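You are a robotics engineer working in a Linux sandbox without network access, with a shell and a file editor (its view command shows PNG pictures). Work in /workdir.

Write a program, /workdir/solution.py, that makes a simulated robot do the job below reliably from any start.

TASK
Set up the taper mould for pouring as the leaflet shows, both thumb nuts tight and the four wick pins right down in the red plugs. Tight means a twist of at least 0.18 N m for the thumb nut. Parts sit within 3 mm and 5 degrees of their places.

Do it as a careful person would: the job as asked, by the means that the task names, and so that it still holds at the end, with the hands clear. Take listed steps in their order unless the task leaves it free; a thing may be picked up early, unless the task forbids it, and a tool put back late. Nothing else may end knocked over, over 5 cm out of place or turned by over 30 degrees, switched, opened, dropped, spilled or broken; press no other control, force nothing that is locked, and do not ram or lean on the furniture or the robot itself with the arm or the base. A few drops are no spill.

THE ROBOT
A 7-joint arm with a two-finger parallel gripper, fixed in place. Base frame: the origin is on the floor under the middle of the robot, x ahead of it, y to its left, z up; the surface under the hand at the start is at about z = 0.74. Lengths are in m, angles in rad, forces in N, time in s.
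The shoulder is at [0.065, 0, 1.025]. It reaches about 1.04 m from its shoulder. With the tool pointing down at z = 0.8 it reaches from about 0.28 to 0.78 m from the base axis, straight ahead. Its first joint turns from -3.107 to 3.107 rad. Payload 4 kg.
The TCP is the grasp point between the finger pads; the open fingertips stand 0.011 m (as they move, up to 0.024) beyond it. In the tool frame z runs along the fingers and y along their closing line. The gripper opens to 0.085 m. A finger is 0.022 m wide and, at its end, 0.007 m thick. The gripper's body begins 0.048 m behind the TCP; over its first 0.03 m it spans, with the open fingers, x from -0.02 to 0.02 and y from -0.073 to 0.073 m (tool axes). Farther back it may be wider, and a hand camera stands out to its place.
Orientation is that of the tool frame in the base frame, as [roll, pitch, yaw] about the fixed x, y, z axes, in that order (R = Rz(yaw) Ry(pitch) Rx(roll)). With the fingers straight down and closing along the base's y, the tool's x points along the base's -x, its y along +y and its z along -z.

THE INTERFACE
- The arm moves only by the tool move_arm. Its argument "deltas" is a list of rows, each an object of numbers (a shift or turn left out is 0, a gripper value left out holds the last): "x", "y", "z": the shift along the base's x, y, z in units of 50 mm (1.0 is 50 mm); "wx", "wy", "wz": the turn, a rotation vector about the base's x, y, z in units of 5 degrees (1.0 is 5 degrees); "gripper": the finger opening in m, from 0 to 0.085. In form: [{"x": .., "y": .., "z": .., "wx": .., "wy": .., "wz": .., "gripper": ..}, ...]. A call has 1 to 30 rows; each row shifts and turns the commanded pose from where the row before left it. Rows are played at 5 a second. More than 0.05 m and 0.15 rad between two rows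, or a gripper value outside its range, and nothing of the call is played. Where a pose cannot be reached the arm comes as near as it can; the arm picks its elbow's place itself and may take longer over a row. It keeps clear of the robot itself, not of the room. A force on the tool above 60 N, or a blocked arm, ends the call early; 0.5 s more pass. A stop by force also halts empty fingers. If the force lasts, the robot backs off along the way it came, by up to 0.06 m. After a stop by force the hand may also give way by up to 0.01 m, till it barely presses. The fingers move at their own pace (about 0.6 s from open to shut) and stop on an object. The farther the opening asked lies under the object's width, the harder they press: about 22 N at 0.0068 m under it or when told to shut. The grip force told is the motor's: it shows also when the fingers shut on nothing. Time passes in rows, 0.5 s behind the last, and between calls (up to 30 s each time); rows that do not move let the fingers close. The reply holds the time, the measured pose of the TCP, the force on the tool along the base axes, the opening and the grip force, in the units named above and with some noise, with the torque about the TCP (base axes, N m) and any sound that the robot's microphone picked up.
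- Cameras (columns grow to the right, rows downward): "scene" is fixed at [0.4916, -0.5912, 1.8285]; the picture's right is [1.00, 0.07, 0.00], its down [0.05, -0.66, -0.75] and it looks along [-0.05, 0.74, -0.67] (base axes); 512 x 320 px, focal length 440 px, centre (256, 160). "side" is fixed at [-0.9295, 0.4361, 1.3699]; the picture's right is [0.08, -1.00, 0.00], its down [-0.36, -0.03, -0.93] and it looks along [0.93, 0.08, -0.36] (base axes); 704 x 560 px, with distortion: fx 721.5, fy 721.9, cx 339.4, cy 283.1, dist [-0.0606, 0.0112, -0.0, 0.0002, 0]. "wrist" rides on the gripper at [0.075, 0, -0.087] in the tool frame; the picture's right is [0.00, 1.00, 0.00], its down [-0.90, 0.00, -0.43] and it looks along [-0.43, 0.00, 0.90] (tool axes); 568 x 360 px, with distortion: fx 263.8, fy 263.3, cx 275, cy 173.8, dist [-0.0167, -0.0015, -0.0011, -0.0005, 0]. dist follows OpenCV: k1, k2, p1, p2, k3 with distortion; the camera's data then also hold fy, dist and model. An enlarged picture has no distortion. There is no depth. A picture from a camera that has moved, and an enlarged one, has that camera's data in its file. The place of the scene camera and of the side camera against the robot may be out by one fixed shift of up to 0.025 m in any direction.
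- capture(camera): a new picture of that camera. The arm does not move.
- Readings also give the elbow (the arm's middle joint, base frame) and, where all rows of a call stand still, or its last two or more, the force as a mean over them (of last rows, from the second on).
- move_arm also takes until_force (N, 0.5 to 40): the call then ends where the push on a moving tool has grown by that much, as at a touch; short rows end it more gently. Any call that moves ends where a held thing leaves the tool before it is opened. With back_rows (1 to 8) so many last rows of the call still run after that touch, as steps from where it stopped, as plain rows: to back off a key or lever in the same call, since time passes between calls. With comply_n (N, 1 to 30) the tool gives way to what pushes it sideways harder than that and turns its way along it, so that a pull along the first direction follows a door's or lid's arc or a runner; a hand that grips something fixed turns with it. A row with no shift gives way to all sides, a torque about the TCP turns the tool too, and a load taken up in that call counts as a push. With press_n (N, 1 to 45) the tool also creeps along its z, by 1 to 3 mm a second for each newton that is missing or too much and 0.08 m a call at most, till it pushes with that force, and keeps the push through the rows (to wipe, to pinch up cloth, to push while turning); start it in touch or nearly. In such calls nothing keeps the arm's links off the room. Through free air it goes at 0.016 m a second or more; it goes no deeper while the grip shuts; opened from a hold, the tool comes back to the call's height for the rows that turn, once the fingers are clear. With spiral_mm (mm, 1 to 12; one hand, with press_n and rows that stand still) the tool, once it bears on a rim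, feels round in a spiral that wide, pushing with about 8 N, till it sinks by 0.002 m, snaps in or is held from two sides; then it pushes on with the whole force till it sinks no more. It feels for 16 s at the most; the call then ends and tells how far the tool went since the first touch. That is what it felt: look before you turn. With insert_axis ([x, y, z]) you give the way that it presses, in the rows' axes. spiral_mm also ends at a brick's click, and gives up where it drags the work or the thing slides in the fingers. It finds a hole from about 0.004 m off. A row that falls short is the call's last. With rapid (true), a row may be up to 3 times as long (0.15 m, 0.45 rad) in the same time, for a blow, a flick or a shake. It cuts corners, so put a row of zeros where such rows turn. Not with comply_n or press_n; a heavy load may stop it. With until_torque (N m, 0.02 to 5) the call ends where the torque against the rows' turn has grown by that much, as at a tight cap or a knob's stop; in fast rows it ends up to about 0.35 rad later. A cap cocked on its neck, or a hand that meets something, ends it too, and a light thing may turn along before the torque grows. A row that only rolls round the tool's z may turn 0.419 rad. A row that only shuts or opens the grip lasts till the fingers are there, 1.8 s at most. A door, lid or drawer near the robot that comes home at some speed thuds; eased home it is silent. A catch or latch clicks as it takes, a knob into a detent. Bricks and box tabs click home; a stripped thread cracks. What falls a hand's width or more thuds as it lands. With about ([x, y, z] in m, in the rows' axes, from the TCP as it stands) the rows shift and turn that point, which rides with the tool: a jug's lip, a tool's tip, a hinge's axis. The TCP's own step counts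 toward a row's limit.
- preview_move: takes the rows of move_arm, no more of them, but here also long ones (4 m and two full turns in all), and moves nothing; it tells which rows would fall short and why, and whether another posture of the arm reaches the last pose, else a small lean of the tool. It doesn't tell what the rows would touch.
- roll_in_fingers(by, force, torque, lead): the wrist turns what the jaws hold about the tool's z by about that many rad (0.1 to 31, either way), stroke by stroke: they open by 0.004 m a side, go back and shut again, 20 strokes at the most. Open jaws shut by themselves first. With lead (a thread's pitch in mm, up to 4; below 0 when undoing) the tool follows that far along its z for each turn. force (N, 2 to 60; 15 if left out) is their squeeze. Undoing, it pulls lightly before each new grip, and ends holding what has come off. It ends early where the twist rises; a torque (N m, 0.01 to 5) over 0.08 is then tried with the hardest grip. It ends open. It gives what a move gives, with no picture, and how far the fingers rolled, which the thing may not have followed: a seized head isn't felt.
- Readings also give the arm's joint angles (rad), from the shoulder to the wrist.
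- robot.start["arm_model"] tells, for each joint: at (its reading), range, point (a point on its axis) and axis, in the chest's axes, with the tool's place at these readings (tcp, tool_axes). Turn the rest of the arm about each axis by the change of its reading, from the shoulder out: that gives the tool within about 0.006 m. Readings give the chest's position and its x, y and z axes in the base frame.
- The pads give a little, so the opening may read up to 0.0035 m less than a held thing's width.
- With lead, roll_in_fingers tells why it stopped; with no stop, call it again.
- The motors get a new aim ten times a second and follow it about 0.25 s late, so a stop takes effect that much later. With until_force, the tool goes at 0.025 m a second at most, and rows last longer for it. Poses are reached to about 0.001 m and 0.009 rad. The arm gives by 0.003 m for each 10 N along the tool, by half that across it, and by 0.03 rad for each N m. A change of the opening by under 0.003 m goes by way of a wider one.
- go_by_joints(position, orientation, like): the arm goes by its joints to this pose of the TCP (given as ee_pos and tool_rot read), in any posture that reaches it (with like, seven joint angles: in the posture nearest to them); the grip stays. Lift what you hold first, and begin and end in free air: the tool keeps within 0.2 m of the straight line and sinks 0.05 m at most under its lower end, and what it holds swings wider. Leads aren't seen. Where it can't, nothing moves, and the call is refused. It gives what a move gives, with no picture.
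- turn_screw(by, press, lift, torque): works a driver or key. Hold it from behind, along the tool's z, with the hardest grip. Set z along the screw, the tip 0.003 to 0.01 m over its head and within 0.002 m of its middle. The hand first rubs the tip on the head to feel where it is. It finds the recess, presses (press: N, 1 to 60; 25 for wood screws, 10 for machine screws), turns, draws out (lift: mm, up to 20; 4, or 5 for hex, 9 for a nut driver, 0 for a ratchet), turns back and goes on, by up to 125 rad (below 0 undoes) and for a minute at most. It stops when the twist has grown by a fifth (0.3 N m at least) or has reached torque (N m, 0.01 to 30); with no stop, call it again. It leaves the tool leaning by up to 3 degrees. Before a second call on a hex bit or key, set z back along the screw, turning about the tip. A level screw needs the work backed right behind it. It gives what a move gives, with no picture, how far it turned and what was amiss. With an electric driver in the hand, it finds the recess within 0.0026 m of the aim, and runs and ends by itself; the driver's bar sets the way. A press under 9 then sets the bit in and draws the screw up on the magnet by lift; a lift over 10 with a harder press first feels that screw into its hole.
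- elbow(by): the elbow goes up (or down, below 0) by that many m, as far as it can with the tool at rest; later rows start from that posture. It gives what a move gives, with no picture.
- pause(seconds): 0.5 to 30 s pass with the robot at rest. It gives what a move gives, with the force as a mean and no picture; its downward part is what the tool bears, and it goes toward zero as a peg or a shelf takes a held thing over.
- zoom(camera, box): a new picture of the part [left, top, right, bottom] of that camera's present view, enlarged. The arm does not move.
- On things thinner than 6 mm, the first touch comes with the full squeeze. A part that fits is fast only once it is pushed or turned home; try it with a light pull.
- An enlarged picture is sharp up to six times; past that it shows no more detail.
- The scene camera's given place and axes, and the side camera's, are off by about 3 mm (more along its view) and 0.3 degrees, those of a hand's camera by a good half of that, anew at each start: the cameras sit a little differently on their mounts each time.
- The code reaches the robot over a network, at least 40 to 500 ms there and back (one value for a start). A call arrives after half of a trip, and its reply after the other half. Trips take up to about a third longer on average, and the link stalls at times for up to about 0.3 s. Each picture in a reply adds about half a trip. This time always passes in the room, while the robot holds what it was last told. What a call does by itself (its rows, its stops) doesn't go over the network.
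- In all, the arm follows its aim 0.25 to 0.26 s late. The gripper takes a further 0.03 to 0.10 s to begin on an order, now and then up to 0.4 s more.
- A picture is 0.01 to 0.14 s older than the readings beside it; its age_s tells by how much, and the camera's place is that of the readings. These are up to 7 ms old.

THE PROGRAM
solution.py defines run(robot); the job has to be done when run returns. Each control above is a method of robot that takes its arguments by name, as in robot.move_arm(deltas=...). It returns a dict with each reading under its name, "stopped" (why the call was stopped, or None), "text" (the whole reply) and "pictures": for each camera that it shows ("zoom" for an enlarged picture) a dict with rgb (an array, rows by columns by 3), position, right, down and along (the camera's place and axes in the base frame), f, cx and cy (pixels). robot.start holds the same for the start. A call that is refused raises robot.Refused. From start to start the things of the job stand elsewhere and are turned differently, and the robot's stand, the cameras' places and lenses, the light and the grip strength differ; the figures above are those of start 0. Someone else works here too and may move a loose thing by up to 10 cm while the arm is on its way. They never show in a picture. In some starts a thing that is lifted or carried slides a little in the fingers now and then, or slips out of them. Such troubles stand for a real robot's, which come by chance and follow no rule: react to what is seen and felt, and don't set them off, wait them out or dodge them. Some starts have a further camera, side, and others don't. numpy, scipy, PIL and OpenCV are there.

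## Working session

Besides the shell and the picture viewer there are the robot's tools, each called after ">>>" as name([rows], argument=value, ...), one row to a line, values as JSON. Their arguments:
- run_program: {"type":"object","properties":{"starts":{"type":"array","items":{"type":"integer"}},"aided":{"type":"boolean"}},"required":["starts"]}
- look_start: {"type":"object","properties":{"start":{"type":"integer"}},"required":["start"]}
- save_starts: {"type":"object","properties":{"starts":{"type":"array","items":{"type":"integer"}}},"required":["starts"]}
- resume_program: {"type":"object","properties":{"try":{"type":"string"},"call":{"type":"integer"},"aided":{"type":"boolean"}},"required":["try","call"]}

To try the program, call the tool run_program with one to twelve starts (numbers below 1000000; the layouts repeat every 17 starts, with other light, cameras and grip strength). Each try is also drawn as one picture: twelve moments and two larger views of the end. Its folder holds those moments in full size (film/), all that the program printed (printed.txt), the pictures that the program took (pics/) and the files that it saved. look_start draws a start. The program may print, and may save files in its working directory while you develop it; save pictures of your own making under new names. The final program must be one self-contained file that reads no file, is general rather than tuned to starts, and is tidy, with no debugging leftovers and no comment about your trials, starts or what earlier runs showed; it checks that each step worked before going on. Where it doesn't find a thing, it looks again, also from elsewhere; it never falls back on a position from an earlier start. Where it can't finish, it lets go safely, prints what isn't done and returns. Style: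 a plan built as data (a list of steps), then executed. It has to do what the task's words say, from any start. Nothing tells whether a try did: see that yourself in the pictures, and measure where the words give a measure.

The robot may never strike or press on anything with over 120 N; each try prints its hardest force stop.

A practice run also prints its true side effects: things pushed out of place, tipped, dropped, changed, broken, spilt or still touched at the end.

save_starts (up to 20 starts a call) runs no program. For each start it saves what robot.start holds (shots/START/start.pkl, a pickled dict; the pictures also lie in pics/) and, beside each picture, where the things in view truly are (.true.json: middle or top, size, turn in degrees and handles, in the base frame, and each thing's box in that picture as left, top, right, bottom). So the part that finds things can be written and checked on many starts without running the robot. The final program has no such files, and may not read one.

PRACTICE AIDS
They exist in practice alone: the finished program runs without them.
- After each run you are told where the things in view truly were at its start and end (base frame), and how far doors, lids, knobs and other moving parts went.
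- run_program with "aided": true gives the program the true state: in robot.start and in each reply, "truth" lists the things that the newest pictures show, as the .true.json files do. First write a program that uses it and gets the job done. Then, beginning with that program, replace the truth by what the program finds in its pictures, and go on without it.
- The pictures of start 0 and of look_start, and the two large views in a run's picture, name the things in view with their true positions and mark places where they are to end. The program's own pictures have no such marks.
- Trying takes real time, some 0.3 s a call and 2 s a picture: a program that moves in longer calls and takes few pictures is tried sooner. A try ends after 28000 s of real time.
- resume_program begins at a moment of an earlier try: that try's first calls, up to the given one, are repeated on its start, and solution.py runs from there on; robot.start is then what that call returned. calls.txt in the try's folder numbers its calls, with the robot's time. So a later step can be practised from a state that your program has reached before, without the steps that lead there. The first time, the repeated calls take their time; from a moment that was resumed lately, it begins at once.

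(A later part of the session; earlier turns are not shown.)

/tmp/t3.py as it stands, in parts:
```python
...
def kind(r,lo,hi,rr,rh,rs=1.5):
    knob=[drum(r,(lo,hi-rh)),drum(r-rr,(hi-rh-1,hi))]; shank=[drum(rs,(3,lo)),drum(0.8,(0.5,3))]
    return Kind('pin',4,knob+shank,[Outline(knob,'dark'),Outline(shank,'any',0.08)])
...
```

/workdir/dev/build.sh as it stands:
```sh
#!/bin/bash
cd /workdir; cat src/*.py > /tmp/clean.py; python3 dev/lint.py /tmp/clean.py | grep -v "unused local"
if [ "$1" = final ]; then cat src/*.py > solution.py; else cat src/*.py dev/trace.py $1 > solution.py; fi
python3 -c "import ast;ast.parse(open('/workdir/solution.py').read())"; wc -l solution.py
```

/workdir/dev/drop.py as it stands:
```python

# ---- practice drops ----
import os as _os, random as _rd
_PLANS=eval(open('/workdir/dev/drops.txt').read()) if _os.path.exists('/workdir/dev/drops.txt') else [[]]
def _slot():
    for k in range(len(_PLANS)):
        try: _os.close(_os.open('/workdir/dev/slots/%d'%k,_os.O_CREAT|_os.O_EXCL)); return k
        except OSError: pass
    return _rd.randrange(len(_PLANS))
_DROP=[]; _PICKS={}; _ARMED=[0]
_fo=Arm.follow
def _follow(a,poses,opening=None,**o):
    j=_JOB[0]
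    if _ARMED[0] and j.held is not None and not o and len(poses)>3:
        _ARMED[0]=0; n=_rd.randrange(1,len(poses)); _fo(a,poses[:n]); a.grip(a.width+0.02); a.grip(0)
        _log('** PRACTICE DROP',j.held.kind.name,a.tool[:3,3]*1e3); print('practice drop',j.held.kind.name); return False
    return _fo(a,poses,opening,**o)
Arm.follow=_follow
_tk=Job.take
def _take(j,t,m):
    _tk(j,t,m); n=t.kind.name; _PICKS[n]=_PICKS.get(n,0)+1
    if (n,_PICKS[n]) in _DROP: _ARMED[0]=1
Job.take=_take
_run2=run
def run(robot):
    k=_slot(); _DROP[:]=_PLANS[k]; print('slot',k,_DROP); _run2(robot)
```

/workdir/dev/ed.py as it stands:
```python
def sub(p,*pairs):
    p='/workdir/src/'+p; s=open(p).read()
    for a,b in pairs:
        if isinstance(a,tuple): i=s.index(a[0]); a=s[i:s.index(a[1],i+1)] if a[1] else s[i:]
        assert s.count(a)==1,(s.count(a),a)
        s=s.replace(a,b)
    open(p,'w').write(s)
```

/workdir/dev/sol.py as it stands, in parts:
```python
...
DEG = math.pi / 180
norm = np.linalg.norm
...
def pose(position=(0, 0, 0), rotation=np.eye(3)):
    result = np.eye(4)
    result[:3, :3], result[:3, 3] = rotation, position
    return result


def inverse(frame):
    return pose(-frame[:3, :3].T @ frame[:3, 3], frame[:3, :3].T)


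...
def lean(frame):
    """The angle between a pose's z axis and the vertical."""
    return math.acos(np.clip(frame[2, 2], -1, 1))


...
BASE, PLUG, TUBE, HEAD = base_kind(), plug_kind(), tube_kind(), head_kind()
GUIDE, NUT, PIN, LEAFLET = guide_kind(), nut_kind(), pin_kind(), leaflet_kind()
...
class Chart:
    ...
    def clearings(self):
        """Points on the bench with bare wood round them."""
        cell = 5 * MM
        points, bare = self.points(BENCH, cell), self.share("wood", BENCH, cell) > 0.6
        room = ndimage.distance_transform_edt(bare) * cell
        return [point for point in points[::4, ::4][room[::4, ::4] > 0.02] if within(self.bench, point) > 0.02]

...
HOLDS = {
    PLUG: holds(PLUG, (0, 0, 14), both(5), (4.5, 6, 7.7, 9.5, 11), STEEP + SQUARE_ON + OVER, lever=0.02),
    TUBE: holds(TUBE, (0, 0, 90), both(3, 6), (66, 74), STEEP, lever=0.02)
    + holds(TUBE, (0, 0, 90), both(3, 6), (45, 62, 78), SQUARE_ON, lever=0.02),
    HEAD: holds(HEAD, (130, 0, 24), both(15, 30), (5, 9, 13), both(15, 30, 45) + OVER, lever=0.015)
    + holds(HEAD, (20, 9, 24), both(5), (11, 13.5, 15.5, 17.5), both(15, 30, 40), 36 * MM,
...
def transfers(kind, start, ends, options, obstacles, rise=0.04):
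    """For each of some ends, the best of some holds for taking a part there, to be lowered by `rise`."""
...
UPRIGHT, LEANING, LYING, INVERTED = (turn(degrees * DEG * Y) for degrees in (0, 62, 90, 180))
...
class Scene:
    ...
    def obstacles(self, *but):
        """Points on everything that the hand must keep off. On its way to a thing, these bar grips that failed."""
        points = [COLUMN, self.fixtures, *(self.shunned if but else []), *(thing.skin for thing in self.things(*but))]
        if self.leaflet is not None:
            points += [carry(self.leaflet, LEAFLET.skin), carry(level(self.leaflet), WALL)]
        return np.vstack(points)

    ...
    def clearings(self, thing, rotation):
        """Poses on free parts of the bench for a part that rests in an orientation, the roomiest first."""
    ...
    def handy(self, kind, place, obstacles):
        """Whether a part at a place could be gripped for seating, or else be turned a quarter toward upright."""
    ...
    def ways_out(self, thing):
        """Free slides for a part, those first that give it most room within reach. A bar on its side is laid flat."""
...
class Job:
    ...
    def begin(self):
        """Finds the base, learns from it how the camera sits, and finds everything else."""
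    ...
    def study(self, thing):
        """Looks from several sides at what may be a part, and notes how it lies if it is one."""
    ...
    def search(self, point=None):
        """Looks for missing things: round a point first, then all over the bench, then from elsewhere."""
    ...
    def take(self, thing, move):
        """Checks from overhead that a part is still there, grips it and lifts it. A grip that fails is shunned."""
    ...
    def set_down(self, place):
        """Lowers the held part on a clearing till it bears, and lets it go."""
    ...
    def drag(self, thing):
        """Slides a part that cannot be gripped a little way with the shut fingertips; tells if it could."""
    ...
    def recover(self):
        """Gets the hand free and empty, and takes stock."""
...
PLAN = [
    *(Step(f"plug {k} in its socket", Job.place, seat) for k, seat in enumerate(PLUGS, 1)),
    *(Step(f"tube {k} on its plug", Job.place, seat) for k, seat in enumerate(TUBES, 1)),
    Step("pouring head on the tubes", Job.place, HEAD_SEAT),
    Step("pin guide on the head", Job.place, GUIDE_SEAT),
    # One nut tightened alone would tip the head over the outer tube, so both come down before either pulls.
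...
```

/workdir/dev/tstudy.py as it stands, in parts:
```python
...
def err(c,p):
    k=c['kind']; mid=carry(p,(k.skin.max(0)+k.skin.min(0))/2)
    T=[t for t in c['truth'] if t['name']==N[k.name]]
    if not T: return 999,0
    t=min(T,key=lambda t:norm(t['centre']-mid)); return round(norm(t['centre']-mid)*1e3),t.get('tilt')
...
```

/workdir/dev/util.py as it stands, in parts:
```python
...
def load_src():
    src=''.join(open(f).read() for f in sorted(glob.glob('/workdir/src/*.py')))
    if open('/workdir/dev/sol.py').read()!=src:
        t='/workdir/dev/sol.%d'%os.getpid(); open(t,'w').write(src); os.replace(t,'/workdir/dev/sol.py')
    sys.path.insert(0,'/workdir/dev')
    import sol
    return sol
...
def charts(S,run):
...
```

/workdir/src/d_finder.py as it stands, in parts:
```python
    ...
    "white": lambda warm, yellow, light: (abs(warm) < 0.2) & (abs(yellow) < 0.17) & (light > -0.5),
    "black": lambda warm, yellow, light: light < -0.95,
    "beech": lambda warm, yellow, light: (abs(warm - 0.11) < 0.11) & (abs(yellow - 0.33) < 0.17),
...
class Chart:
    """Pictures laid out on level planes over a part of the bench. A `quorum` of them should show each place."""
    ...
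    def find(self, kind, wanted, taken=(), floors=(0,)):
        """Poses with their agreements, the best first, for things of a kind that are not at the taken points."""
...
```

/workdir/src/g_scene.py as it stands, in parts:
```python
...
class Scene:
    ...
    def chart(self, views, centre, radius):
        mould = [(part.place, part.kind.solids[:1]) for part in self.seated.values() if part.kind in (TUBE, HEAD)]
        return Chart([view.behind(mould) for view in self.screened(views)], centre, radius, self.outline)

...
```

```bash
cd /workdir/dev && python3 - <<'EOF'
from ed import sub
sub('d_finder.py',("lambda warm, yellow, light: light < -0.95,","lambda warm, yellow, light: (light < -0.95) & (warm > -0.35) & (yellow > -0.35),"))
sub('g_scene.py',("""        mould = [(part.place, part.kind.solids[:1]) for part in self.seated.values() if part.kind in (TUBE, HEAD)]
""","""        tall = [part for part in self.seated.values() if part.kind in (TUBE, HEAD)]
        mould = [(part.place, part.kind.outlines[0].solids) for part in tall]
"""))
EOF
cd ..; cat > /tmp/t13.py <<'EOF'
import sys; sys.path.insert(0,'/workdir/dev')
from tstudy import *
runs=[os.path.basename(r) for r in sorted(glob.glob('/workdir/runs/01[79]_*'))][int(sys.argv[1])::2]
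f=lambda c,R:' | '.join('e%d l%.0f q%.2f'%(err(c,p)[0],lean(p)/DEG,q) for p,q in R if p is not None)
for run in runs:
    for i,c in enumerate(charts(S,run)):
        if c['kind'] is not PIN or c['name']!='find' or i>18: continue
        t=time.time(); ch=Chart(c['views'](),c['centre'],c['radius'],c['bench']); a=c['args']; n=a[0]
        R=ch.find(PIN,a[0],a[1],(0,18,135) if len(a[2])>1 else a[2])
        print(run[-3:],i,'old',f(c,c['result'][:n+1]),'\n       new',f(c,R[:n+1]),'%.0fs'%(time.time()-t),flush=True)
EOF
export OMP_NUM_THREADS=1; python3 -c "
import sys; sys.path.insert(0,'dev')
from util import *; load_src()"; (timeout 570 python3 /tmp/t13.py 0 > /tmp/a0.out 2>&1 &); timeout 570 python3 /tmp/t13.py 1 > /tmp/a1.out 2>&1; sleep 5; cat /tmp/a0.out /tmp/a1.out
```

```text
103 7 old e4 l1 q0.85 | e3 l1 q0.82 | e4 l1 q0.81 | e4 l1 q0.72 | e613 l0 q0.24 
       new e3 l1 q1.00 | e2 l1 q0.96 | e3 l1 q0.96 | e3 l1 q0.80 | e562 l0 q0.18 6s
103 10 old e6 l82 q0.92 | e2 l89 q0.89 | e180 l128 q0.46 
       new e1 l88 q1.07 | e2 l86 q1.04 | e105 l0 q0.14 7s
103 13 old e8 l98 q0.87 | e162 l101 q0.53 
       new e2 l87 q1.10 | e354 l0 q0.05 3s
103 14 old e36 l127 q0.87 | e96 l0 q0.20 
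       new e34 l126 q1.04 | e96 l0 q0.09 3s
103 15 old e35 l124 q0.93 | e90 l1 q0.40 
       new e1 l88 q1.14 | e90 l1 q0.33 3s
103 16 old e28 l119 q0.87 | e97 l0 q0.19 
       new e25 l117 q1.03 | e97 l0 q0.08 4s
103 17 old e33 l122 q0.93 | e90 l1 q0.42 
       new e29 l120 q1.06 | e90 l1 q0.35 3s
103 18 old e28 l119 q0.89 | e87 l1 q0.39 
       new e37 l129 q1.08 | e87 l1 q0.30 3s
105 7 old e4 l1 q0.93 | e3 l1 q0.86 | e3 l1 q0.85 | e3 l1 q0.73 | e807 l0 q0.27 
       new e3 l1 q1.02 | e2 l1 q0.97 | e2 l1 q0.92 | e2 l1 q0.77 | e790 l0 q0.11 5s
105 8 old e1 l88 q0.88 | e12 l100 q0.81 | e13 l77 q0.62 | e221 l42 q0.62 
       new e3 l87 q1.10 | e1 l89 q1.05 | e7 l81 q0.76 | e246 l0 q0.45 12s
105 12 old e87 l123 q0.78 | e115 l0 q0.45 
       new e230 l0 q0.40 | e232 l0 q0.40 15s
105 15 old e2 l88 q0.94 | e109 l0 q0.45 
       new e3 l87 q1.09 | e109 l0 q0.37 4s
105 18 old e90 l101 q0.63 | e70 l14 q0.59 
       new e22 l1 q0.49 | e229 l0 q0.43 19s
107 10 old e4 l1 q0.82 | e4 l1 q0.68 | e5 l1 q0.65 | e4 l1 q0.55 | e664 l88 q0.43 
       new e3 l1 q0.87 | e4 l1 q0.76 | e4 l1 q0.74 | e2 l1 q0.70 | e395 l92 q0.23 12s
107 16 old e3 l1 q0.65 | e4 l1 q0.59 | e11 l2 q0.56 
       new e2 l1 q0.76 | e4 l1 q0.74 | e451 l0 q0.05 5s
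113 7 old e3 l1 q0.88 | e3 l1 q0.83 | e4 l1 q0.80 | e3 l1 q0.78 | e374 l1 q0.29 
       new e2 l1 q1.05 | e2 l1 q0.98 | e3 l1 q0.94 | e2 l1 q0.91 | e374 l1 q0.15 5s
113 10 old e3 l86 q0.94 | e73 l0 q0.46 
       new e1 l88 q1.09 | e57 l133 q0.26 6s
115 7 old e4 l1 q0.88 | e3 l1 q0.87 | e4 l1 q0.83 | e4 l1 q0.72 | e343 l1 q0.56 
       new e3 l1 q1.02 | e2 l1 q1.02 | e3 l1 q0.97 | e3 l1 q0.84 | e343 l1 q0.45 5s
115 8 old e13 l75 q1.00 | e3 l85 q0.98 | e54 l123 q0.53 
       new e11 l82 q1.15 | e1 l87 q1.12 | e114 l0 q0.34 19s
115 11 old e1 l90 q0.98 | e12 l100 q0.84 | e76 l0 q0.56 
       new e10 l98 q1.09 | e2 l87 q1.06 | e76 l0 q0.71 10s
117 9 old e4 l1 q0.92 | e3 l1 q0.87 | e3 l1 q0.81 | e3 l1 q0.72 | e664 l0 q0.34 
       new e3 l1 q0.99 | e2 l1 q0.98 | e2 l1 q0.96 | e2 l1 q0.74 | e646 l0 q0.18 6s
120 7 old e2 l1 q0.76 | e4 l1 q0.76 | e3 l0 q0.73 | e2 l1 q0.71 | e563 l0 q0.31 
       new e2 l1 q0.88 | e3 l0 q0.88 | e4 l1 q0.86 | e2 l1 q0.86 | e563 l0 q0.19 5s
122 8 old e2 l1 q0.68 | e2 l1 q0.65 | e3 l0 q0.64 | e3 l1 q0.62 | e575 l122 q0.45 
       new e2 l1 q0.73 | e2 l1 q0.70 | e3 l1 q0.63 | e3 l0 q0.58 | e514 l108 q0.37 13s
122 15 old e3 l1 q0.74 | e3 l1 q0.63 | e12 l3 q0.52 
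       new e3 l1 q0.73 | e3 l1 q0.67 | e12 l3 q0.59 42s
124 10 old e2 l1 q0.95 | e3 l1 q0.78 | e2 l1 q0.78 | e2 l1 q0.72 | e531 l0 q0.24 
       new e2 l1 q1.01 | e3 l1 q0.87 | e2 l1 q0.84 | e2 l1 q0.83 | e531 l0 q0.11 6s
124 15 old e82 l125 q0.45 | e43 l82 q0.41 
       new e3 l83 q0.53 | e4 l94 q0.44 18s
126 7 old e2 l1 q0.91 | e3 l1 q0.84 | e3 l1 q0.81 | e3 l0 q0.77 | e762 l0 q0.23 
       new e2 l1 q1.06 | e3 l1 q0.99 | e3 l1 q0.96 | e3 l0 q0.92 | e762 l0 q0.10 5s
128 7 old e3 l1 q0.84 | e2 l1 q0.83 | e3 l1 q0.81 | e2 l0 q0.80 | e462 l0 q0.30 
       new e3 l1 q0.99 | e2 l1 q0.98 | e3 l1 q0.96 | e2 l0 q0.93 | e462 l0 q0.20 5s
104 7 old e4 l1 q0.76 | e4 l1 q0.68 | e5 l1 q0.68 | e3 l1 q0.49 | e698 l87 q0.41 
       new e3 l1 q0.84 | e3 l1 q0.79 | e4 l1 q0.73 | e3 l1 q0.55 | e616 l87 q0.37 14s
104 11 old e3 l85 q0.81 | e2 l89 q0.80 | e29 l132 q0.48 
       new e1 l85 q0.90 | e1 l88 q0.88 | e31 l101 q0.62 12s
106 7 old e3 l1 q0.86 | e3 l1 q0.83 | e3 l1 q0.82 | e3 l1 q0.71 | e506 l0 q0.27 
       new e2 l1 q1.00 | e2 l1 q0.96 | e2 l1 q0.96 | e3 l1 q0.92 | e486 l0 q0.04 5s
106 8 old e18 l108 q0.82 | e122 l100 q0.35 
       new e2 l87 q1.06 | e81 l1 q0.29 3s
106 10 old e5 l85 q0.97 | e5 l85 q0.96 | e115 l1 q0.49 
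       new e3 l86 q1.12 | e2 l87 q1.09 | e102 l130 q0.30 6s
106 13 old e32 l122 q0.84 | e91 l104 q0.56 
       new e17 l107 q0.96 | e93 l111 q0.34 5s
106 15 old e6 l83 q0.92 | e115 l128 q0.59 
       new e3 l85 q1.08 | e73 l117 q0.33 5s
106 17 old e5 l84 q0.95 | e116 l0 q0.53 
       new e3 l86 q1.11 | e96 l90 q0.51 6s
111 7 old e4 l1 q0.88 | e3 l1 q0.86 | e2 l1 q0.83 | e3 l1 q0.82 | e462 l0 q0.36 
       new e3 l1 q1.02 | e2 l1 q0.99 | e2 l1 q0.98 | e2 l1 q0.96 | e462 l0 q0.32 5s
111 10 old e5 l85 q0.91 | e114 l116 q0.70 | e99 l120 q0.68 
       new e2 l87 q1.08 | e104 l113 q0.62 | e114 l102 q0.56 18s
111 13 old e3 l86 q0.91 | e23 l112 q0.78 | e114 l0 q0.48 
       new e2 l87 q1.09 | e16 l105 q1.06 | e85 l1 q0.41 6s
114 7 old e4 l1 q0.85 | e4 l1 q0.85 | e4 l1 q0.72 | e4 l1 q0.62 | e628 l123 q0.57 
       new e3 l1 q0.99 | e3 l1 q0.92 | e3 l1 q0.85 | e3 l1 q0.68 | e503 l87 q0.51 12s
114 11 old e2 l86 q0.97 | e2 l87 q0.94 | e92 l111 q0.68 
       new e1 l89 q1.09 | e2 l90 q1.09 | e56 l129 q0.36 8s
114 14 old e33 l120 q0.79 | e70 l1 q0.46 
       new e1 l89 q1.06 | e94 l1 q0.22 4s
114 16 old e2 l88 q0.93 | e70 l0 q0.52 
       new e1 l89 q1.07 | e94 l1 q0.11 4s
114 18 old e2 l86 q0.94 | e70 l0 q0.49 
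       new e1 l88 q1.10 | e95 l1 q0.19 4s
116 7 old e3 l1 q0.89 | e3 l1 q0.79 | e4 l1 q0.77 | e2 l1 q0.76 | e461 l0 q0.37 
       new e2 l1 q1.05 | e2 l1 q0.92 | e3 l1 q0.91 | e2 l1 q0.86 | e461 l0 q0.21 5s
118 7 old e4 l1 q0.82 | e3 l1 q0.69 | e2 l1 q0.64 | e3 l1 q0.64 | e507 l90 q0.42 
       new e3 l1 q0.85 | e3 l1 q0.85 | e2 l1 q0.78 | e2 l1 q0.76 | e231 l0 q0.29 6s
118 11 old e3 l1 q0.65 | e502 l73 q0.47 
       new e2 l1 q0.76 | e231 l0 q0.42 4s
118 13 old e5 l84 q0.88 | e177 l0 q0.41 
       new e4 l85 q1.03 | e327 l98 q0.31 6s
118 15 old e1 l91 q0.85 | e35 l123 q0.75 | e253 l127 q0.52 
       new e1 l91 q1.05 | e24 l113 q0.82 | e209 l0 q0.26 5s
121 7 old e2 l1 q0.93 | e2 l1 q0.81 | e3 l1 q0.71 | e3 l1 q0.70 | e641 l89 q0.44 
       new e2 l1 q0.99 | e2 l1 q0.90 | e3 l1 q0.82 | e3 l1 q0.78 | e247 l0 q-0.02 6s
121 14 old e1 l107 q0.95 | e55 l132 q0.51 
       new e1 l107 q1.10 | e237 l114 q0.39 7s
123 7 old e3 l1 q0.81 | e3 l1 q0.73 | e3 l1 q0.71 | e3 l1 q0.70 | e475 l93 q0.39 
       new e3 l1 q0.96 | e3 l1 q0.88 | e3 l1 q0.86 | e3 l1 q0.80 | e483 l0 q0.08 5s
125 7 old e3 l1 q0.89 | e2 l1 q0.83 | e3 l1 q0.76 | e2 l1 q0.68 | e326 l0 q0.57 
       new e3 l1 q1.04 | e2 l1 q0.96 | e3 l1 q0.91 | e2 l1 q0.78 | e326 l0 q0.45 5s
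125 8 old e71 l0 q0.37 | e76 l0 q0.36 
       new e9 l91 q0.76 | e322 l34 q0.25 14s
125 11 old e6 l1 q0.55 | e71 l0 q0.39 
       new e303 l34 q0.46 | e10 l0 q0.26 17s
127 11 old e3 l1 q0.60 | e3 l2 q0.52 | e2 l1 q0.49 | e3 l1 q0.48 | e392 l117 q0.42 
       new e3 l1 q0.54 | e3 l1 q0.51 | e3 l2 q0.50 | e2 l1 q0.50 | e693 l0 q0.20 12s
127 18 old e28 l120 q0.70 | e7 l74 q0.54 | e1 l1 q0.52 
       new e28 l120 q0.75 | e6 l85 q0.58 | e3 l1 q0.48 22s
129 9 old e3 l1 q0.87 | e3 l1 q0.87 | e3 l1 q0.83 | e3 l1 q0.69 | e579 l133 q0.40 
       new e3 l1 q1.02 | e3 l1 q1.02 | e3 l1 q0.98 | e3 l1 q0.81 | e824 l0 q0.09 5s
134 8 old e3 l1 q0.90 | e2 l1 q0.86 | e3 l1 q0.77 | e4 l1 q0.67 | e716 l131 q0.47 
       new e2 l1 q1.01 | e3 l1 q0.93 | e3 l1 q0.92 | e4 l1 q0.72 | e646 l0 q0.21 6s
```

```bash
cd /workdir && cat > dev/exp.py <<'EOF'

# ---- experiment ----
_CT=contacts; _PICK=[0]
def contacts(thing,slide):
    c=_CT(thing,slide); return c[_PICK[0]:] if _PICK[0]>=0 else c[::-1]
def _near(j,kind,p): return min((t for t in j.scene.loose if t.kind is kind),key=lambda t:norm(t.middle-p))
def _drag(j,t,pick):
    _PICK[0]=pick; p=t.middle; s=j.scene.ways_out(t)[0]; ok=j.drag(t); t2=_near(j,t.kind,p)
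    print('drag',t.kind.name,'l%.0f'%(lean(t.place)/DEG),'pick',pick,ok,'slide',(s*1e3).round(),'moved',((t2.middle-p)*1e3).round(),'l%.0f'%(lean(t2.place)/DEG)); return t2
def _put(j,t,rest,options=None):
    places=j.scene.clearings(t,rest); ob=j.scene.obstacles(t)
    for place,move in zip(places,transfers(t.kind,t.place,places,options or HOLDS[t.kind],ob)):
        if move.hold and (rest is INVERTED or j.scene.handy(t.kind,place,ob)):
            j.take(t,move); w=j.arm.width; j.set_down(move.drop.tool@inverse(move.hold.tool)); t=j.scene.loose.pop(); j.study(t); j.search(t.middle); t2=_near(j,t.kind,t.middle)
            print('put',t.kind.name,'w%.1f'%(w*1e3),'want l%.0f'%(lean(pose(rotation=rest))/DEG),'got l%.0f'%(lean(t2.place)/DEG),'off',((t2.middle-t.middle)*1e3).round()); return t2
    print('no put',t.kind.name); return t
def work(j,done):
    j.begin(); c=np.array([0.45,0.1,0.75]); k=_slot()
    def nut():
        t=_near(j,NUT,c)
        if k==0: t=_drag(j,t,0); t=_drag(j,t,1); t=_drag(j,t,2)
        t=_put(j,t,LYING); t=_put(j,t,INVERTED); t=_put(j,t,LYING); t=_put(j,t,UPRIGHT)
    def pin():
        t=_put(j,_near(j,PIN,c),LYING); t=_drag(j,t,1); t=_drag(j,t,-1); t=_drag(j,t,0); t=_put(j,t,LYING,[h for h in HOLDS[PIN] if h.width<0.005])
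    def plug():
        t=_put(j,_near(j,PLUG,c),UPRIGHT); t=_drag(j,t,1); t=_put(j,t,LYING); t=_drag(j,t,1); t=_drag(j,t,0)
    def tube():
        t=_put(j,_near(j,TUBE,c),LYING); t=_drag(j,t,1); t=_drag(j,t,0)
    for f in [(nut,),(pin,),(plug,tube),(nut,pin)][k]:
        try: f()
        except Setback as e: print('setback',f.__name__,e); j.recover()
    done.update(PLAN)
EOF
python3 - <<'EOF'
open('/workdir/dev/drops.txt','w').write('[[],[],[],[]]')
EOF
rm -f dev/slots/*; cat dev/drop.py dev/exp.py > /tmp/extra.py; sed -i 's/^    k=_slot(); _DROP.*$/    _run2(robot)/' /tmp/extra.py; dev/build.sh /tmp/extra.py
```

```text
2212 solution.py
```

>>> run_program(starts=[135,136,137,138], aided=true)

```text
start 135: the program ran to its end; ended at 716 s after 230 calls; force stops 0; side effects: none; picture: runs/020_start135/film.png
truly, at the start (base frame, m): mould base middle [0.476, 0.126, 0.817], turned -2.0 degrees; tip plug middle [0.434, 0.527, 0.752], turned -38.0 degrees; tip plug middle [0.37, 0.406, 0.752], turned 28.0 degrees; tip plug middle [0.509, 0.215, 0.752], turned -65.0 degrees; tip plug middle [0.406, 0.211, 0.752], turned -58.0 degrees; mould tube middle [0.362, 0.304, 0.785], turned 154.0 degrees; mould tube middle [0.342, 0.486, 0.785], turned -75.0 degrees; mould tube middle [0.467, 0.458, 0.785], turned -109.0 degrees; mould tube middle [0.727, 0.402, 0.785], turned 136.0 degrees; pouring head middle [0.638, 0.395, 0.752], turned -88.0 degrees; pin guide middle [0.652, -0.203, 0.756], turned -93.0 degrees; wick pin middle [0.562, -0.071, 0.812], turned -92.0 degrees; wick pin middle [0.56, -0.121, 0.812], turned -92.0 degrees; wick pin middle [0.557, -0.169, 0.812], turned -92.0 degrees; wick pin middle [0.555, -0.22, 0.812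], turned -92.0 degrees; thumb nut middle [0.577, -0.006, 0.747], turned 154.0 degrees
truly, at the end (base frame, m): mould base middle [0.476, 0.126, 0.817], turned -2.0 degrees; tip plug middle [0.434, 0.527, 0.752], turned -38.0 degrees; tip plug middle [0.37, 0.406, 0.752], turned 28.0 degrees; tip plug middle [0.509, 0.215, 0.752], turned -65.0 degrees; tip plug middle [0.406, 0.211, 0.752], turned -58.0 degrees; mould tube middle [0.362, 0.304, 0.785], turned 154.0 degrees; mould tube middle [0.342, 0.486, 0.785], turned -75.0 degrees; mould tube middle [0.467, 0.458, 0.785], turned -109.0 degrees; mould tube middle [0.727, 0.402, 0.785], turned 136.0 degrees; pouring head middle [0.638, 0.395, 0.752], turned -88.0 degrees; pin guide middle [0.652, -0.203, 0.756], turned -93.0 degrees; wick pin middle [0.42, -0.247, 0.744], turned -8.0 degrees; wick pin middle [0.561, -0.121, 0.812], turned -92.0 degrees; wick pin middle [0.557, -0.169, 0.812], turned -92.0 degrees; wick pin middle [0.555, -0.219, 0.812], turned -92.0 degrees; thumb nut middle [0.494, 0.031, 0.752], turned -130.0 degrees
setback nut the nut has left the fingers
put pin w12.8 want l90 got l88 off [ 1.0 -1.0 -1.0]
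drag pin l88 pick 1 True slide [ 35.0   0.0   0.0] moved [13.0  0.0 -1.0] l88
drag pin l88 pick -1 True slide [ 35.0   0.0   0.0] moved [ 1.0 -1.0  1.0] l87
drag pin l87 pick 0 True slide [ 35.0   0.0   0.0] moved [31.0  6.0 -1.0] l87
setback pin the fingers did not close on the pin
calls 230 real 1025 cpu 308

start 136: the program ran to its end; ended at 389 s after 148 calls; force stops 0; side effects: none; picture: runs/020_start136/film.png
truly, at the start (base frame, m): mould base middle [0.357, 0.356, 0.817], turned -153.0 degrees; tip plug middle [0.009, 0.647, 0.752], turned -180.0 degrees; tip plug middle [0.129, 0.548, 0.752], turned -19.0 degrees; tip plug middle [0.306, 0.462, 0.752], turned 130.0 degrees; tip plug middle [0.144, 0.383, 0.752], turned 47.0 degrees; mould tube middle [0.105, 0.61, 0.785], turned 169.0 degrees; mould tube middle [0.273, 0.606, 0.795], turned -19.0 degrees; mould tube middle [0.013, 0.492, 0.785], turned 99.0 degrees; mould tube middle [0.354, 0.572, 0.785], turned -52.0 degrees; pouring head middle [0.265, 0.803, 0.752], turned 116.0 degrees; pin guide middle [0.7, 0.291, 0.756], turned -45.0 degrees; wick pin middle [0.605, 0.262, 0.812], turned -48.0 degrees; wick pin middle [0.638, 0.225, 0.812], turned -48.0 degrees; wick pin middle [0.669, 0.188, 0.812], turned -48.0 degrees; wick pin middle [0.703, 0.151, 0.812], turned -48.0 degrees; thumb nut middle [0.541, 0.347, 0.747], turned 99.0 degrees
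truly, at the end (base frame, m): mould base middle [0.357, 0.356, 0.817], turned -153.0 degrees; tip plug middle [0.009, 0.647, 0.752], turned -180.0 degrees; tip plug middle [0.129, 0.548, 0.752], turned -19.0 degrees; tip plug middle [0.375, 0.504, 0.752], turned 127.0 degrees; tip plug middle [0.144, 0.383, 0.752], turned 47.0 degrees; mould tube middle [0.105, 0.61, 0.785], turned 169.0 degrees; mould tube middle [0.273, 0.606, 0.795], turned -19.0 degrees; mould tube middle [0.013, 0.492, 0.785], turned 99.0 degrees; mould tube middle [0.289, 0.461, 0.753], turned -98.0 degrees; pouring head middle [0.265, 0.803, 0.752], turned 116.0 degrees; pin guide middle [0.7, 0.291, 0.756], turned -45.0 degrees; wick pin middle [0.605, 0.262, 0.812], turned -48.0 degrees; wick pin middle [0.638, 0.225, 0.812], turned -48.0 degrees; wick pin middle [0.669, 0.188, 0.812], turned -48.0 degrees; wick pin middle [0.703, 0.151, 0.812], turned -48.0 degrees; thumb nut middle [0.541, 0.347, 0.747], turned 99.0 degrees
setback plug the plug is not as it was seen
put tube w25.5 want l90 got l90 off [-1.0 -5.0 -1.0]
drag tube l90 pick 1 True slide [ 35.0   0.0   0.0] moved [15.0 -0.0 -1.0] l90
drag tube l90 pick 0 True slide [ 35.0   0.0   0.0] moved [34.0 -4.0  0.0] l90
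calls 148 real 558 cpu 77

start 137: the program ran to its end; ended at 289 s after 131 calls; force stops 0; side effects: tm nut0 is still touched; picture: runs/020_start137/film.png
truly, at the start (base frame, m): mould base middle [0.495, 0.016, 0.817], turned 180.0 degrees; tip plug middle [0.465, 0.445, 0.752], turned -38.0 degrees; tip plug middle [0.542, 0.44, 0.752], turned -108.0 degrees; tip plug middle [0.521, 0.257, 0.752], turned -74.0 degrees; tip plug middle [0.406, 0.256, 0.752], turned 139.0 degrees; mould tube middle [0.609, 0.505, 0.785], turned -147.0 degrees; mould tube middle [0.474, 0.141, 0.785], turned -114.0 degrees; mould tube middle [0.643, 0.119, 0.785], turned -77.0 degrees; mould tube middle [0.649, 0.564, 0.785], turned 7.0 degrees; pouring head middle [0.768, 0.487, 0.752], turned 116.0 degrees; pin guide middle [0.693, -0.191, 0.756], turned -88.0 degrees; wick pin middle [0.592, -0.102, 0.812], turned -85.0 degrees; wick pin middle [0.596, -0.152, 0.812], turned -85.0 degrees; wick pin middle [0.598, -0.201, 0.812], turned -85.0 degrees; wick pin middle [0.602, -0.25, 0.812], turned -85.0 degrees; thumb nut middle [0.451, -0.117, 0.747], turned -122.0 degrees
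truly, at the end (base frame, m): mould base middle [0.495, 0.016, 0.817], turned 180.0 degrees; tip plug middle [0.465, 0.445, 0.752], turned -38.0 degrees; tip plug middle [0.542, 0.44, 0.752], turned -108.0 degrees; tip plug middle [0.521, 0.257, 0.752], turned -74.0 degrees; tip plug middle [0.406, 0.256, 0.752], turned 139.0 degrees; mould tube middle [0.609, 0.505, 0.785], turned -147.0 degrees; mould tube middle [0.474, 0.141, 0.785], turned -114.0 degrees; mould tube middle [0.643, 0.119, 0.785], turned -77.0 degrees; mould tube middle [0.649, 0.564, 0.785], turned 7.0 degrees; pouring head middle [0.768, 0.487, 0.752], turned 116.0 degrees; pin guide middle [0.693, -0.191, 0.756], turned -88.0 degrees; wick pin middle [0.592, -0.102, 0.812], turned -85.0 degrees; wick pin middle [0.596, -0.152, 0.812], turned -85.0 degrees; wick pin middle [0.598, -0.201, 0.812], turned -85.0 degrees; wick pin middle [0.602, -0.25, 0.812], turned -85.0 degrees; thumb nut middle [0.409, -0.117, 0.979], turned -12.0 degrees
drag nut l1 pick 0 True slide [-32.0 -13.0   0.0] moved [-31.0 -13.0   1.0] l1
drag nut l1 pick 1 True slide [-25.0  25.0   0.0] moved [-18.0  18.0   0.0] l1
drag nut l1 pick 2 True slide [ 35.0   0.0   0.0] moved [ 1.0  0.0 -0.0] l1
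setback nut the arm did not get there
 self.set_down(next((tool @ self.held.place for tool in drops if tool is not None), self.source))
    ~~~~~~~~~~~~~^^^^^^^^^^^^^^^^^^^^^^^^^^^^^^^^^^^^^^^^^^^^^^^^^^^^^^^^^^^^^^^^^^^^^^^^^^^^^^^^^^^
  File "solution.py", line 2090, in g
    try: return f(*a,**k)
                ~^^^^^^^^
  File "solution.py", line 1754, in set_down
    self.travel(self.overhead(place @ inverse(self.held.place)))
    ~~~~~~~~~~~^^^^^^^^^^^^^^^^^^^^^^^^^^^^^^^^^^^^^^^^^^^^^^^^^
  File "solution.py", line 1518, in travel
    raise Setback("the arm did not get there")
<run_path>.Setback: the arm did not get there

calls 111 real 458 cpu 72

start 138: the program ran to its end; ended at 450 s after 158 calls; force stops 0; side effects: none; picture: runs/020_start138/film.png
truly, at the start (base frame, m): mould base middle [0.571, 0.151, 0.817], turned -104.0 degrees; tip plug middle [0.418, 0.489, 0.752], turned 166.0 degrees; tip plug middle [0.371, 0.435, 0.752], turned 149.0 degrees; tip plug middle [0.434, 0.359, 0.752], turned -54.0 degrees; tip plug middle [0.342, 0.234, 0.752], turned -37.0 degrees; mould tube middle [0.335, 0.374, 0.785], turned 28.0 degrees; mould tube middle [0.557, 0.34, 0.795], turned -83.0 degrees; mould tube middle [0.631, 0.48, 0.785], turned -124.0 degrees; mould tube middle [0.452, 0.125, 0.785], turned -14.0 degrees; pouring head middle [0.592, 0.6, 0.752], turned 175.0 degrees; pin guide middle [0.647, -0.152, 0.756], turned -90.0 degrees; wick pin middle [0.544, -0.066, 0.812], turned -83.0 degrees; wick pin middle [0.55, -0.116, 0.812], turned -83.0 degrees; wick pin middle [0.554, -0.165, 0.812], turned -83.0 degrees; wick pin middle [0.56, -0.214, 0.812], turned -83.0 degrees; thumb nut middle [0.479, -0.019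, 0.747], turned -98.0 degrees
truly, at the end (base frame, m): mould base middle [0.571, 0.151, 0.817], turned -104.0 degrees; tip plug middle [0.418, 0.489, 0.752], turned 166.0 degrees; tip plug middle [0.371, 0.435, 0.752], turned 149.0 degrees; tip plug middle [0.434, 0.359, 0.752], turned -54.0 degrees; tip plug middle [0.342, 0.234, 0.752], turned -37.0 degrees; mould tube middle [0.335, 0.374, 0.785], turned 28.0 degrees; mould tube middle [0.557, 0.34, 0.795], turned -83.0 degrees; mould tube middle [0.631, 0.48, 0.785], turned -124.0 degrees; mould tube middle [0.452, 0.125, 0.785], turned -14.0 degrees; pouring head middle [0.592, 0.6, 0.752], turned 175.0 degrees; pin guide middle [0.647, -0.152, 0.756], turned -90.0 degrees; wick pin middle [0.39, -0.173, 0.744], turned -138.0 degrees; wick pin middle [0.55, -0.116, 0.812], turned -83.0 degrees; wick pin middle [0.554, -0.165, 0.812], turned -83.0 degrees; wick pin middle [0.56, -0.214, 0.812], turned -83.0 degrees; thumb nut middle [0.479, -0.019, 0.747], turned -98.0 degrees
put pin w12.8 want l90 got l88 off [-0.0 -0.0 -2.0]
drag pin l88 pick 1 True slide [-32.0  13.0   0.0] moved [-17.0  13.0  -0.0] l88
drag pin l88 pick -1 True slide [ 13.0  32.0   0.0] moved [-0.0  0.0  0.0] l88
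drag pin l88 pick 0 True slide [ 13.0  32.0   0.0] moved [13.0 29.0 -0.0] l90
setback pin the fingers did not close on the pin
calls 158 real 627 cpu 97
```

```bash
cd /workdir && grep -A60 "^> drag" runs/020_start137/trace.txt | tail -n +22 | cut -c1-230 | tail -75
```

```text
   #77 t197 move[19]  p [463.3  -1.2 955.1] F [-0.1  0.0  0.5] w85.1 j3 -2.4 j7 1.1 
   #79 t202 move[15]  p [ 267.5  119.8  962.7] F [ 0.7 -0.2  1.0] w85.1 j3 -1.7 j7 1.4 
     examine nut pics 74 80 c9 cpu1 q0.99 [ 402.0 -112.0  748.0] l1 e1;
> search
> drag ('nut', [402.0, -112.0, 748.0], 1)
   #81 t210 move[25]  p [ 411.2 -111.2  924.6] F [ 0.5  0.0 -0.1] w0.0 j3 -1.7 j7 0.9 
   #82 t217 move[17] {'until_force': 3} p [ 410.4 -113.0  777.7] F [ 0.0  0.3  2.5] w0.0 j3 -2.0 j7 1.2 stopped in row 17: the force on the tool changed by as much as was asked; the commanded pose now lies on the r
   #83 t218 move[2]  p [ 410.4 -112.9  777.7] F [-0.3 -0.4  3.0] w0.0 j3 -2.0 j7 1.2 
   #84 t220 move[10] {'until_force': 10} p [ 446.1 -113.5  776.4] F [-0.3  0.3  0.3] w0.0 j3 -2.0 j7 1.1 
   #85 t223 move[4] {'until_force': 20} p [ 446.3 -113.7  816.4] F [-0.1 -0.1 -0.1] w0.0 j3 -1.9 j7 1.0 
> study ('nut', [430.0, -112.0, 748.0], 1)
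   #86 t226 move[27]  p [ 364.6 -190.2  946.9] F [-0.2 -0.3 -0.4] w85.2 j3 -1.5 j7 0.7 
   #88 t230 move[11]  p [389.9 -88.1 985.7] F [-1.0  0.1 -0.1] w85.2 j3 -1.1 j7 0.9 
   #90 t234 move[19]  p [494.7  -2.6 954.9] F [-0.1  0.7  0.6] w85.2 j3 -1.7 j7 1.6 
   #92 t238 move[15]  p [ 297.1  118.0  961.6] F [ 0.6  0.2  0.0] w85.2 j3 -1.4 j7 1.8 
     examine nut pics 87 93 c10 cpu6 q0.95 [ 403.0 -112.0  748.0] l1 e1;
> search
> take ('nut', [403.0, -112.0, 748.0], 1) cost 9.0 tilt 44/45 open 44
   #94 t253 move[27]  p [363.9 -88.0 987.8] F [ 0.0 -1.2 -0.3] w44.5 j3 -1.1 j7 0.8 
     fit nut pics [96] q1.00 d [ 0.1  0.3 -0.6] rot [-0.0 -0.1 -0.0] foot-0.7 err [ 0.5  0.7 -1.6] i0
     fit nut pics [96] q0.96 d [-0.1 -0.1 -0.0] rot [ 0.0  0.0  0.0] foot-0.0 err [ 0.4  0.6 -0.9] i1
     fit nut pics [96] q1.00 d [ 0.1 -0.0 -0.3] rot [-0.0 -0.0 -0.0] foot-0.3 err [ 0.5  0.6 -1.2] i2
   #97 t258 move[19]  p [ 408.1 -102.5  928.2] F [ 0.0 -0.4  0.6] w44.5 j3 -1.0 j7 -0.9 
   #98 t264 move[8] {'until_force': 6} p [ 409.5 -102.0  802.8] F [-0.5  0.0 -0.1] w44.5 j3 -1.2 j7 -1.0 
     fit nut pics [96, 99] q1.00 d [ 0.2 -0.2  0.0] rot [-0.1  0.3  0.0] foot0.0 err [ 0.6  0.4 -0.9] i3
     fit nut pics [96, 99] q1.00 d [-0.0  0.0 -0.0] rot [ 0.0  0.0  0.0] foot-0.0 err [ 0.6  0.4 -0.9] i4
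     fit nut pics [99] q1.00 d [ 0.0 -0.2 -0.8] rot [-0.6  0.2  0.0] foot-0.8 err [ 0.6  0.2 -1.7] i5
   #100 t267 move[5] {'until_force': 6} p [ 409.3 -100.9  766.3] F [-0.7 -0.7 -0.2] w44.5 j3 -1.3 j7 -1.1 
   #101 t269 move[2]  p [ 409.2 -100.8  766.3] F [ 0.3  0.9  0.1] w26.1 j3 -1.3 j7 -1.1 
   #102 t272 move[5] {'until_force': 20} p [ 409.3 -100.8  816.2] F [-0.7  0.0 -0.5] w26.1 j3 -1.2 j7 -1.1 
> set_down
   #103 t276 move[24]  p [ 427.7 -135.6  949.5] F [-0.9 -0.2 -1.5] w26.1 j3 -1.8 j7 0.1 
   #104 t277 move[7] {'until_force': 20} p [ 426.8 -134.4  963.2] F [ 0.1 -0.7 -1.0] w26.1 j3 -1.8 j7 0.0 
   #105 t278 move[5]  p [ 426.2 -133.6  972.2] F [ 1.0  0.0 -0.5] w26.1 j3 -1.8 j7 0.0 
   REFUSED go_by_joints it found no way there; nothing moved
   REFUSED go_by_joints it found no way there; nothing moved
   REFUSED go_by_joints it found no way there; nothing moved
   REFUSED go_by_joints it found no way there; nothing moved
   REFUSED go_by_joints it found no way there; nothing moved
   REFUSED go_by_joints it found no way there; nothing moved
   REFUSED go_by_joints it found no way there; nothing moved
   REFUSED go_by_joints it found no way there; nothing moved
   REFUSED go_by_joints it found no way there; nothing moved
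   REFUSED go_by_joints it found no way there; nothing moved
   #106 t281 move[8]  p [ 426.0 -133.5  971.0] F [-0.7  0.4  0.0] w26.1 j3 -1.8 j7 0.0 
!! Setback the arm did not get there
> recover
   #107 t282 move[5] {'until_force': 20} p [ 425.1 -132.1  982.9] F [-0.2 -0.9 -0.5] w26.1 j3 -1.9 j7 0.0 
> put_away
> set_down
   #108 t284 move[27]  p [ 422.9 -131.4  979.5] F [ 0.5  0.0 -1.0] w26.1 j3 -1.8 j7 0.3 
   #109 t285 move[7] {'until_force': 20} p [ 422.2 -129.4  991.9] F [ 1.3 -0.4 -0.5] w26.1 j3 -1.8 j7 0.3 
   #110 t286 move[5]  p [ 420.9 -128.9 1001.7] F [ 0.3 -0.6 -0.2] w26.1 j3 -1.9 j7 0.3 
   REFUSED go_by_joints it found no way there; nothing moved
   REFUSED go_by_joints it found no way there; nothing moved
   REFUSED go_by_joints it found no way there; nothing moved
   REFUSED go_by_joints it found no way there; nothing moved
   REFUSED go_by_joints it found no way there; nothing moved
   REFUSED go_by_joints it found no way there; nothing moved
   REFUSED go_by_joints it found no way there; nothing moved
   REFUSED go_by_joints it found no way there; nothing moved
   REFUSED go_by_joints it found no way there; nothing moved
   REFUSED go_by_joints it found no way there; nothing moved
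   #111 t289 move[25]  p [ 420.2 -127.8  995.8] F [ 0.7  0.4 -0.5] w26.1 j3 -1.8 j7 0.6 
!! Setback the arm did not get there
```

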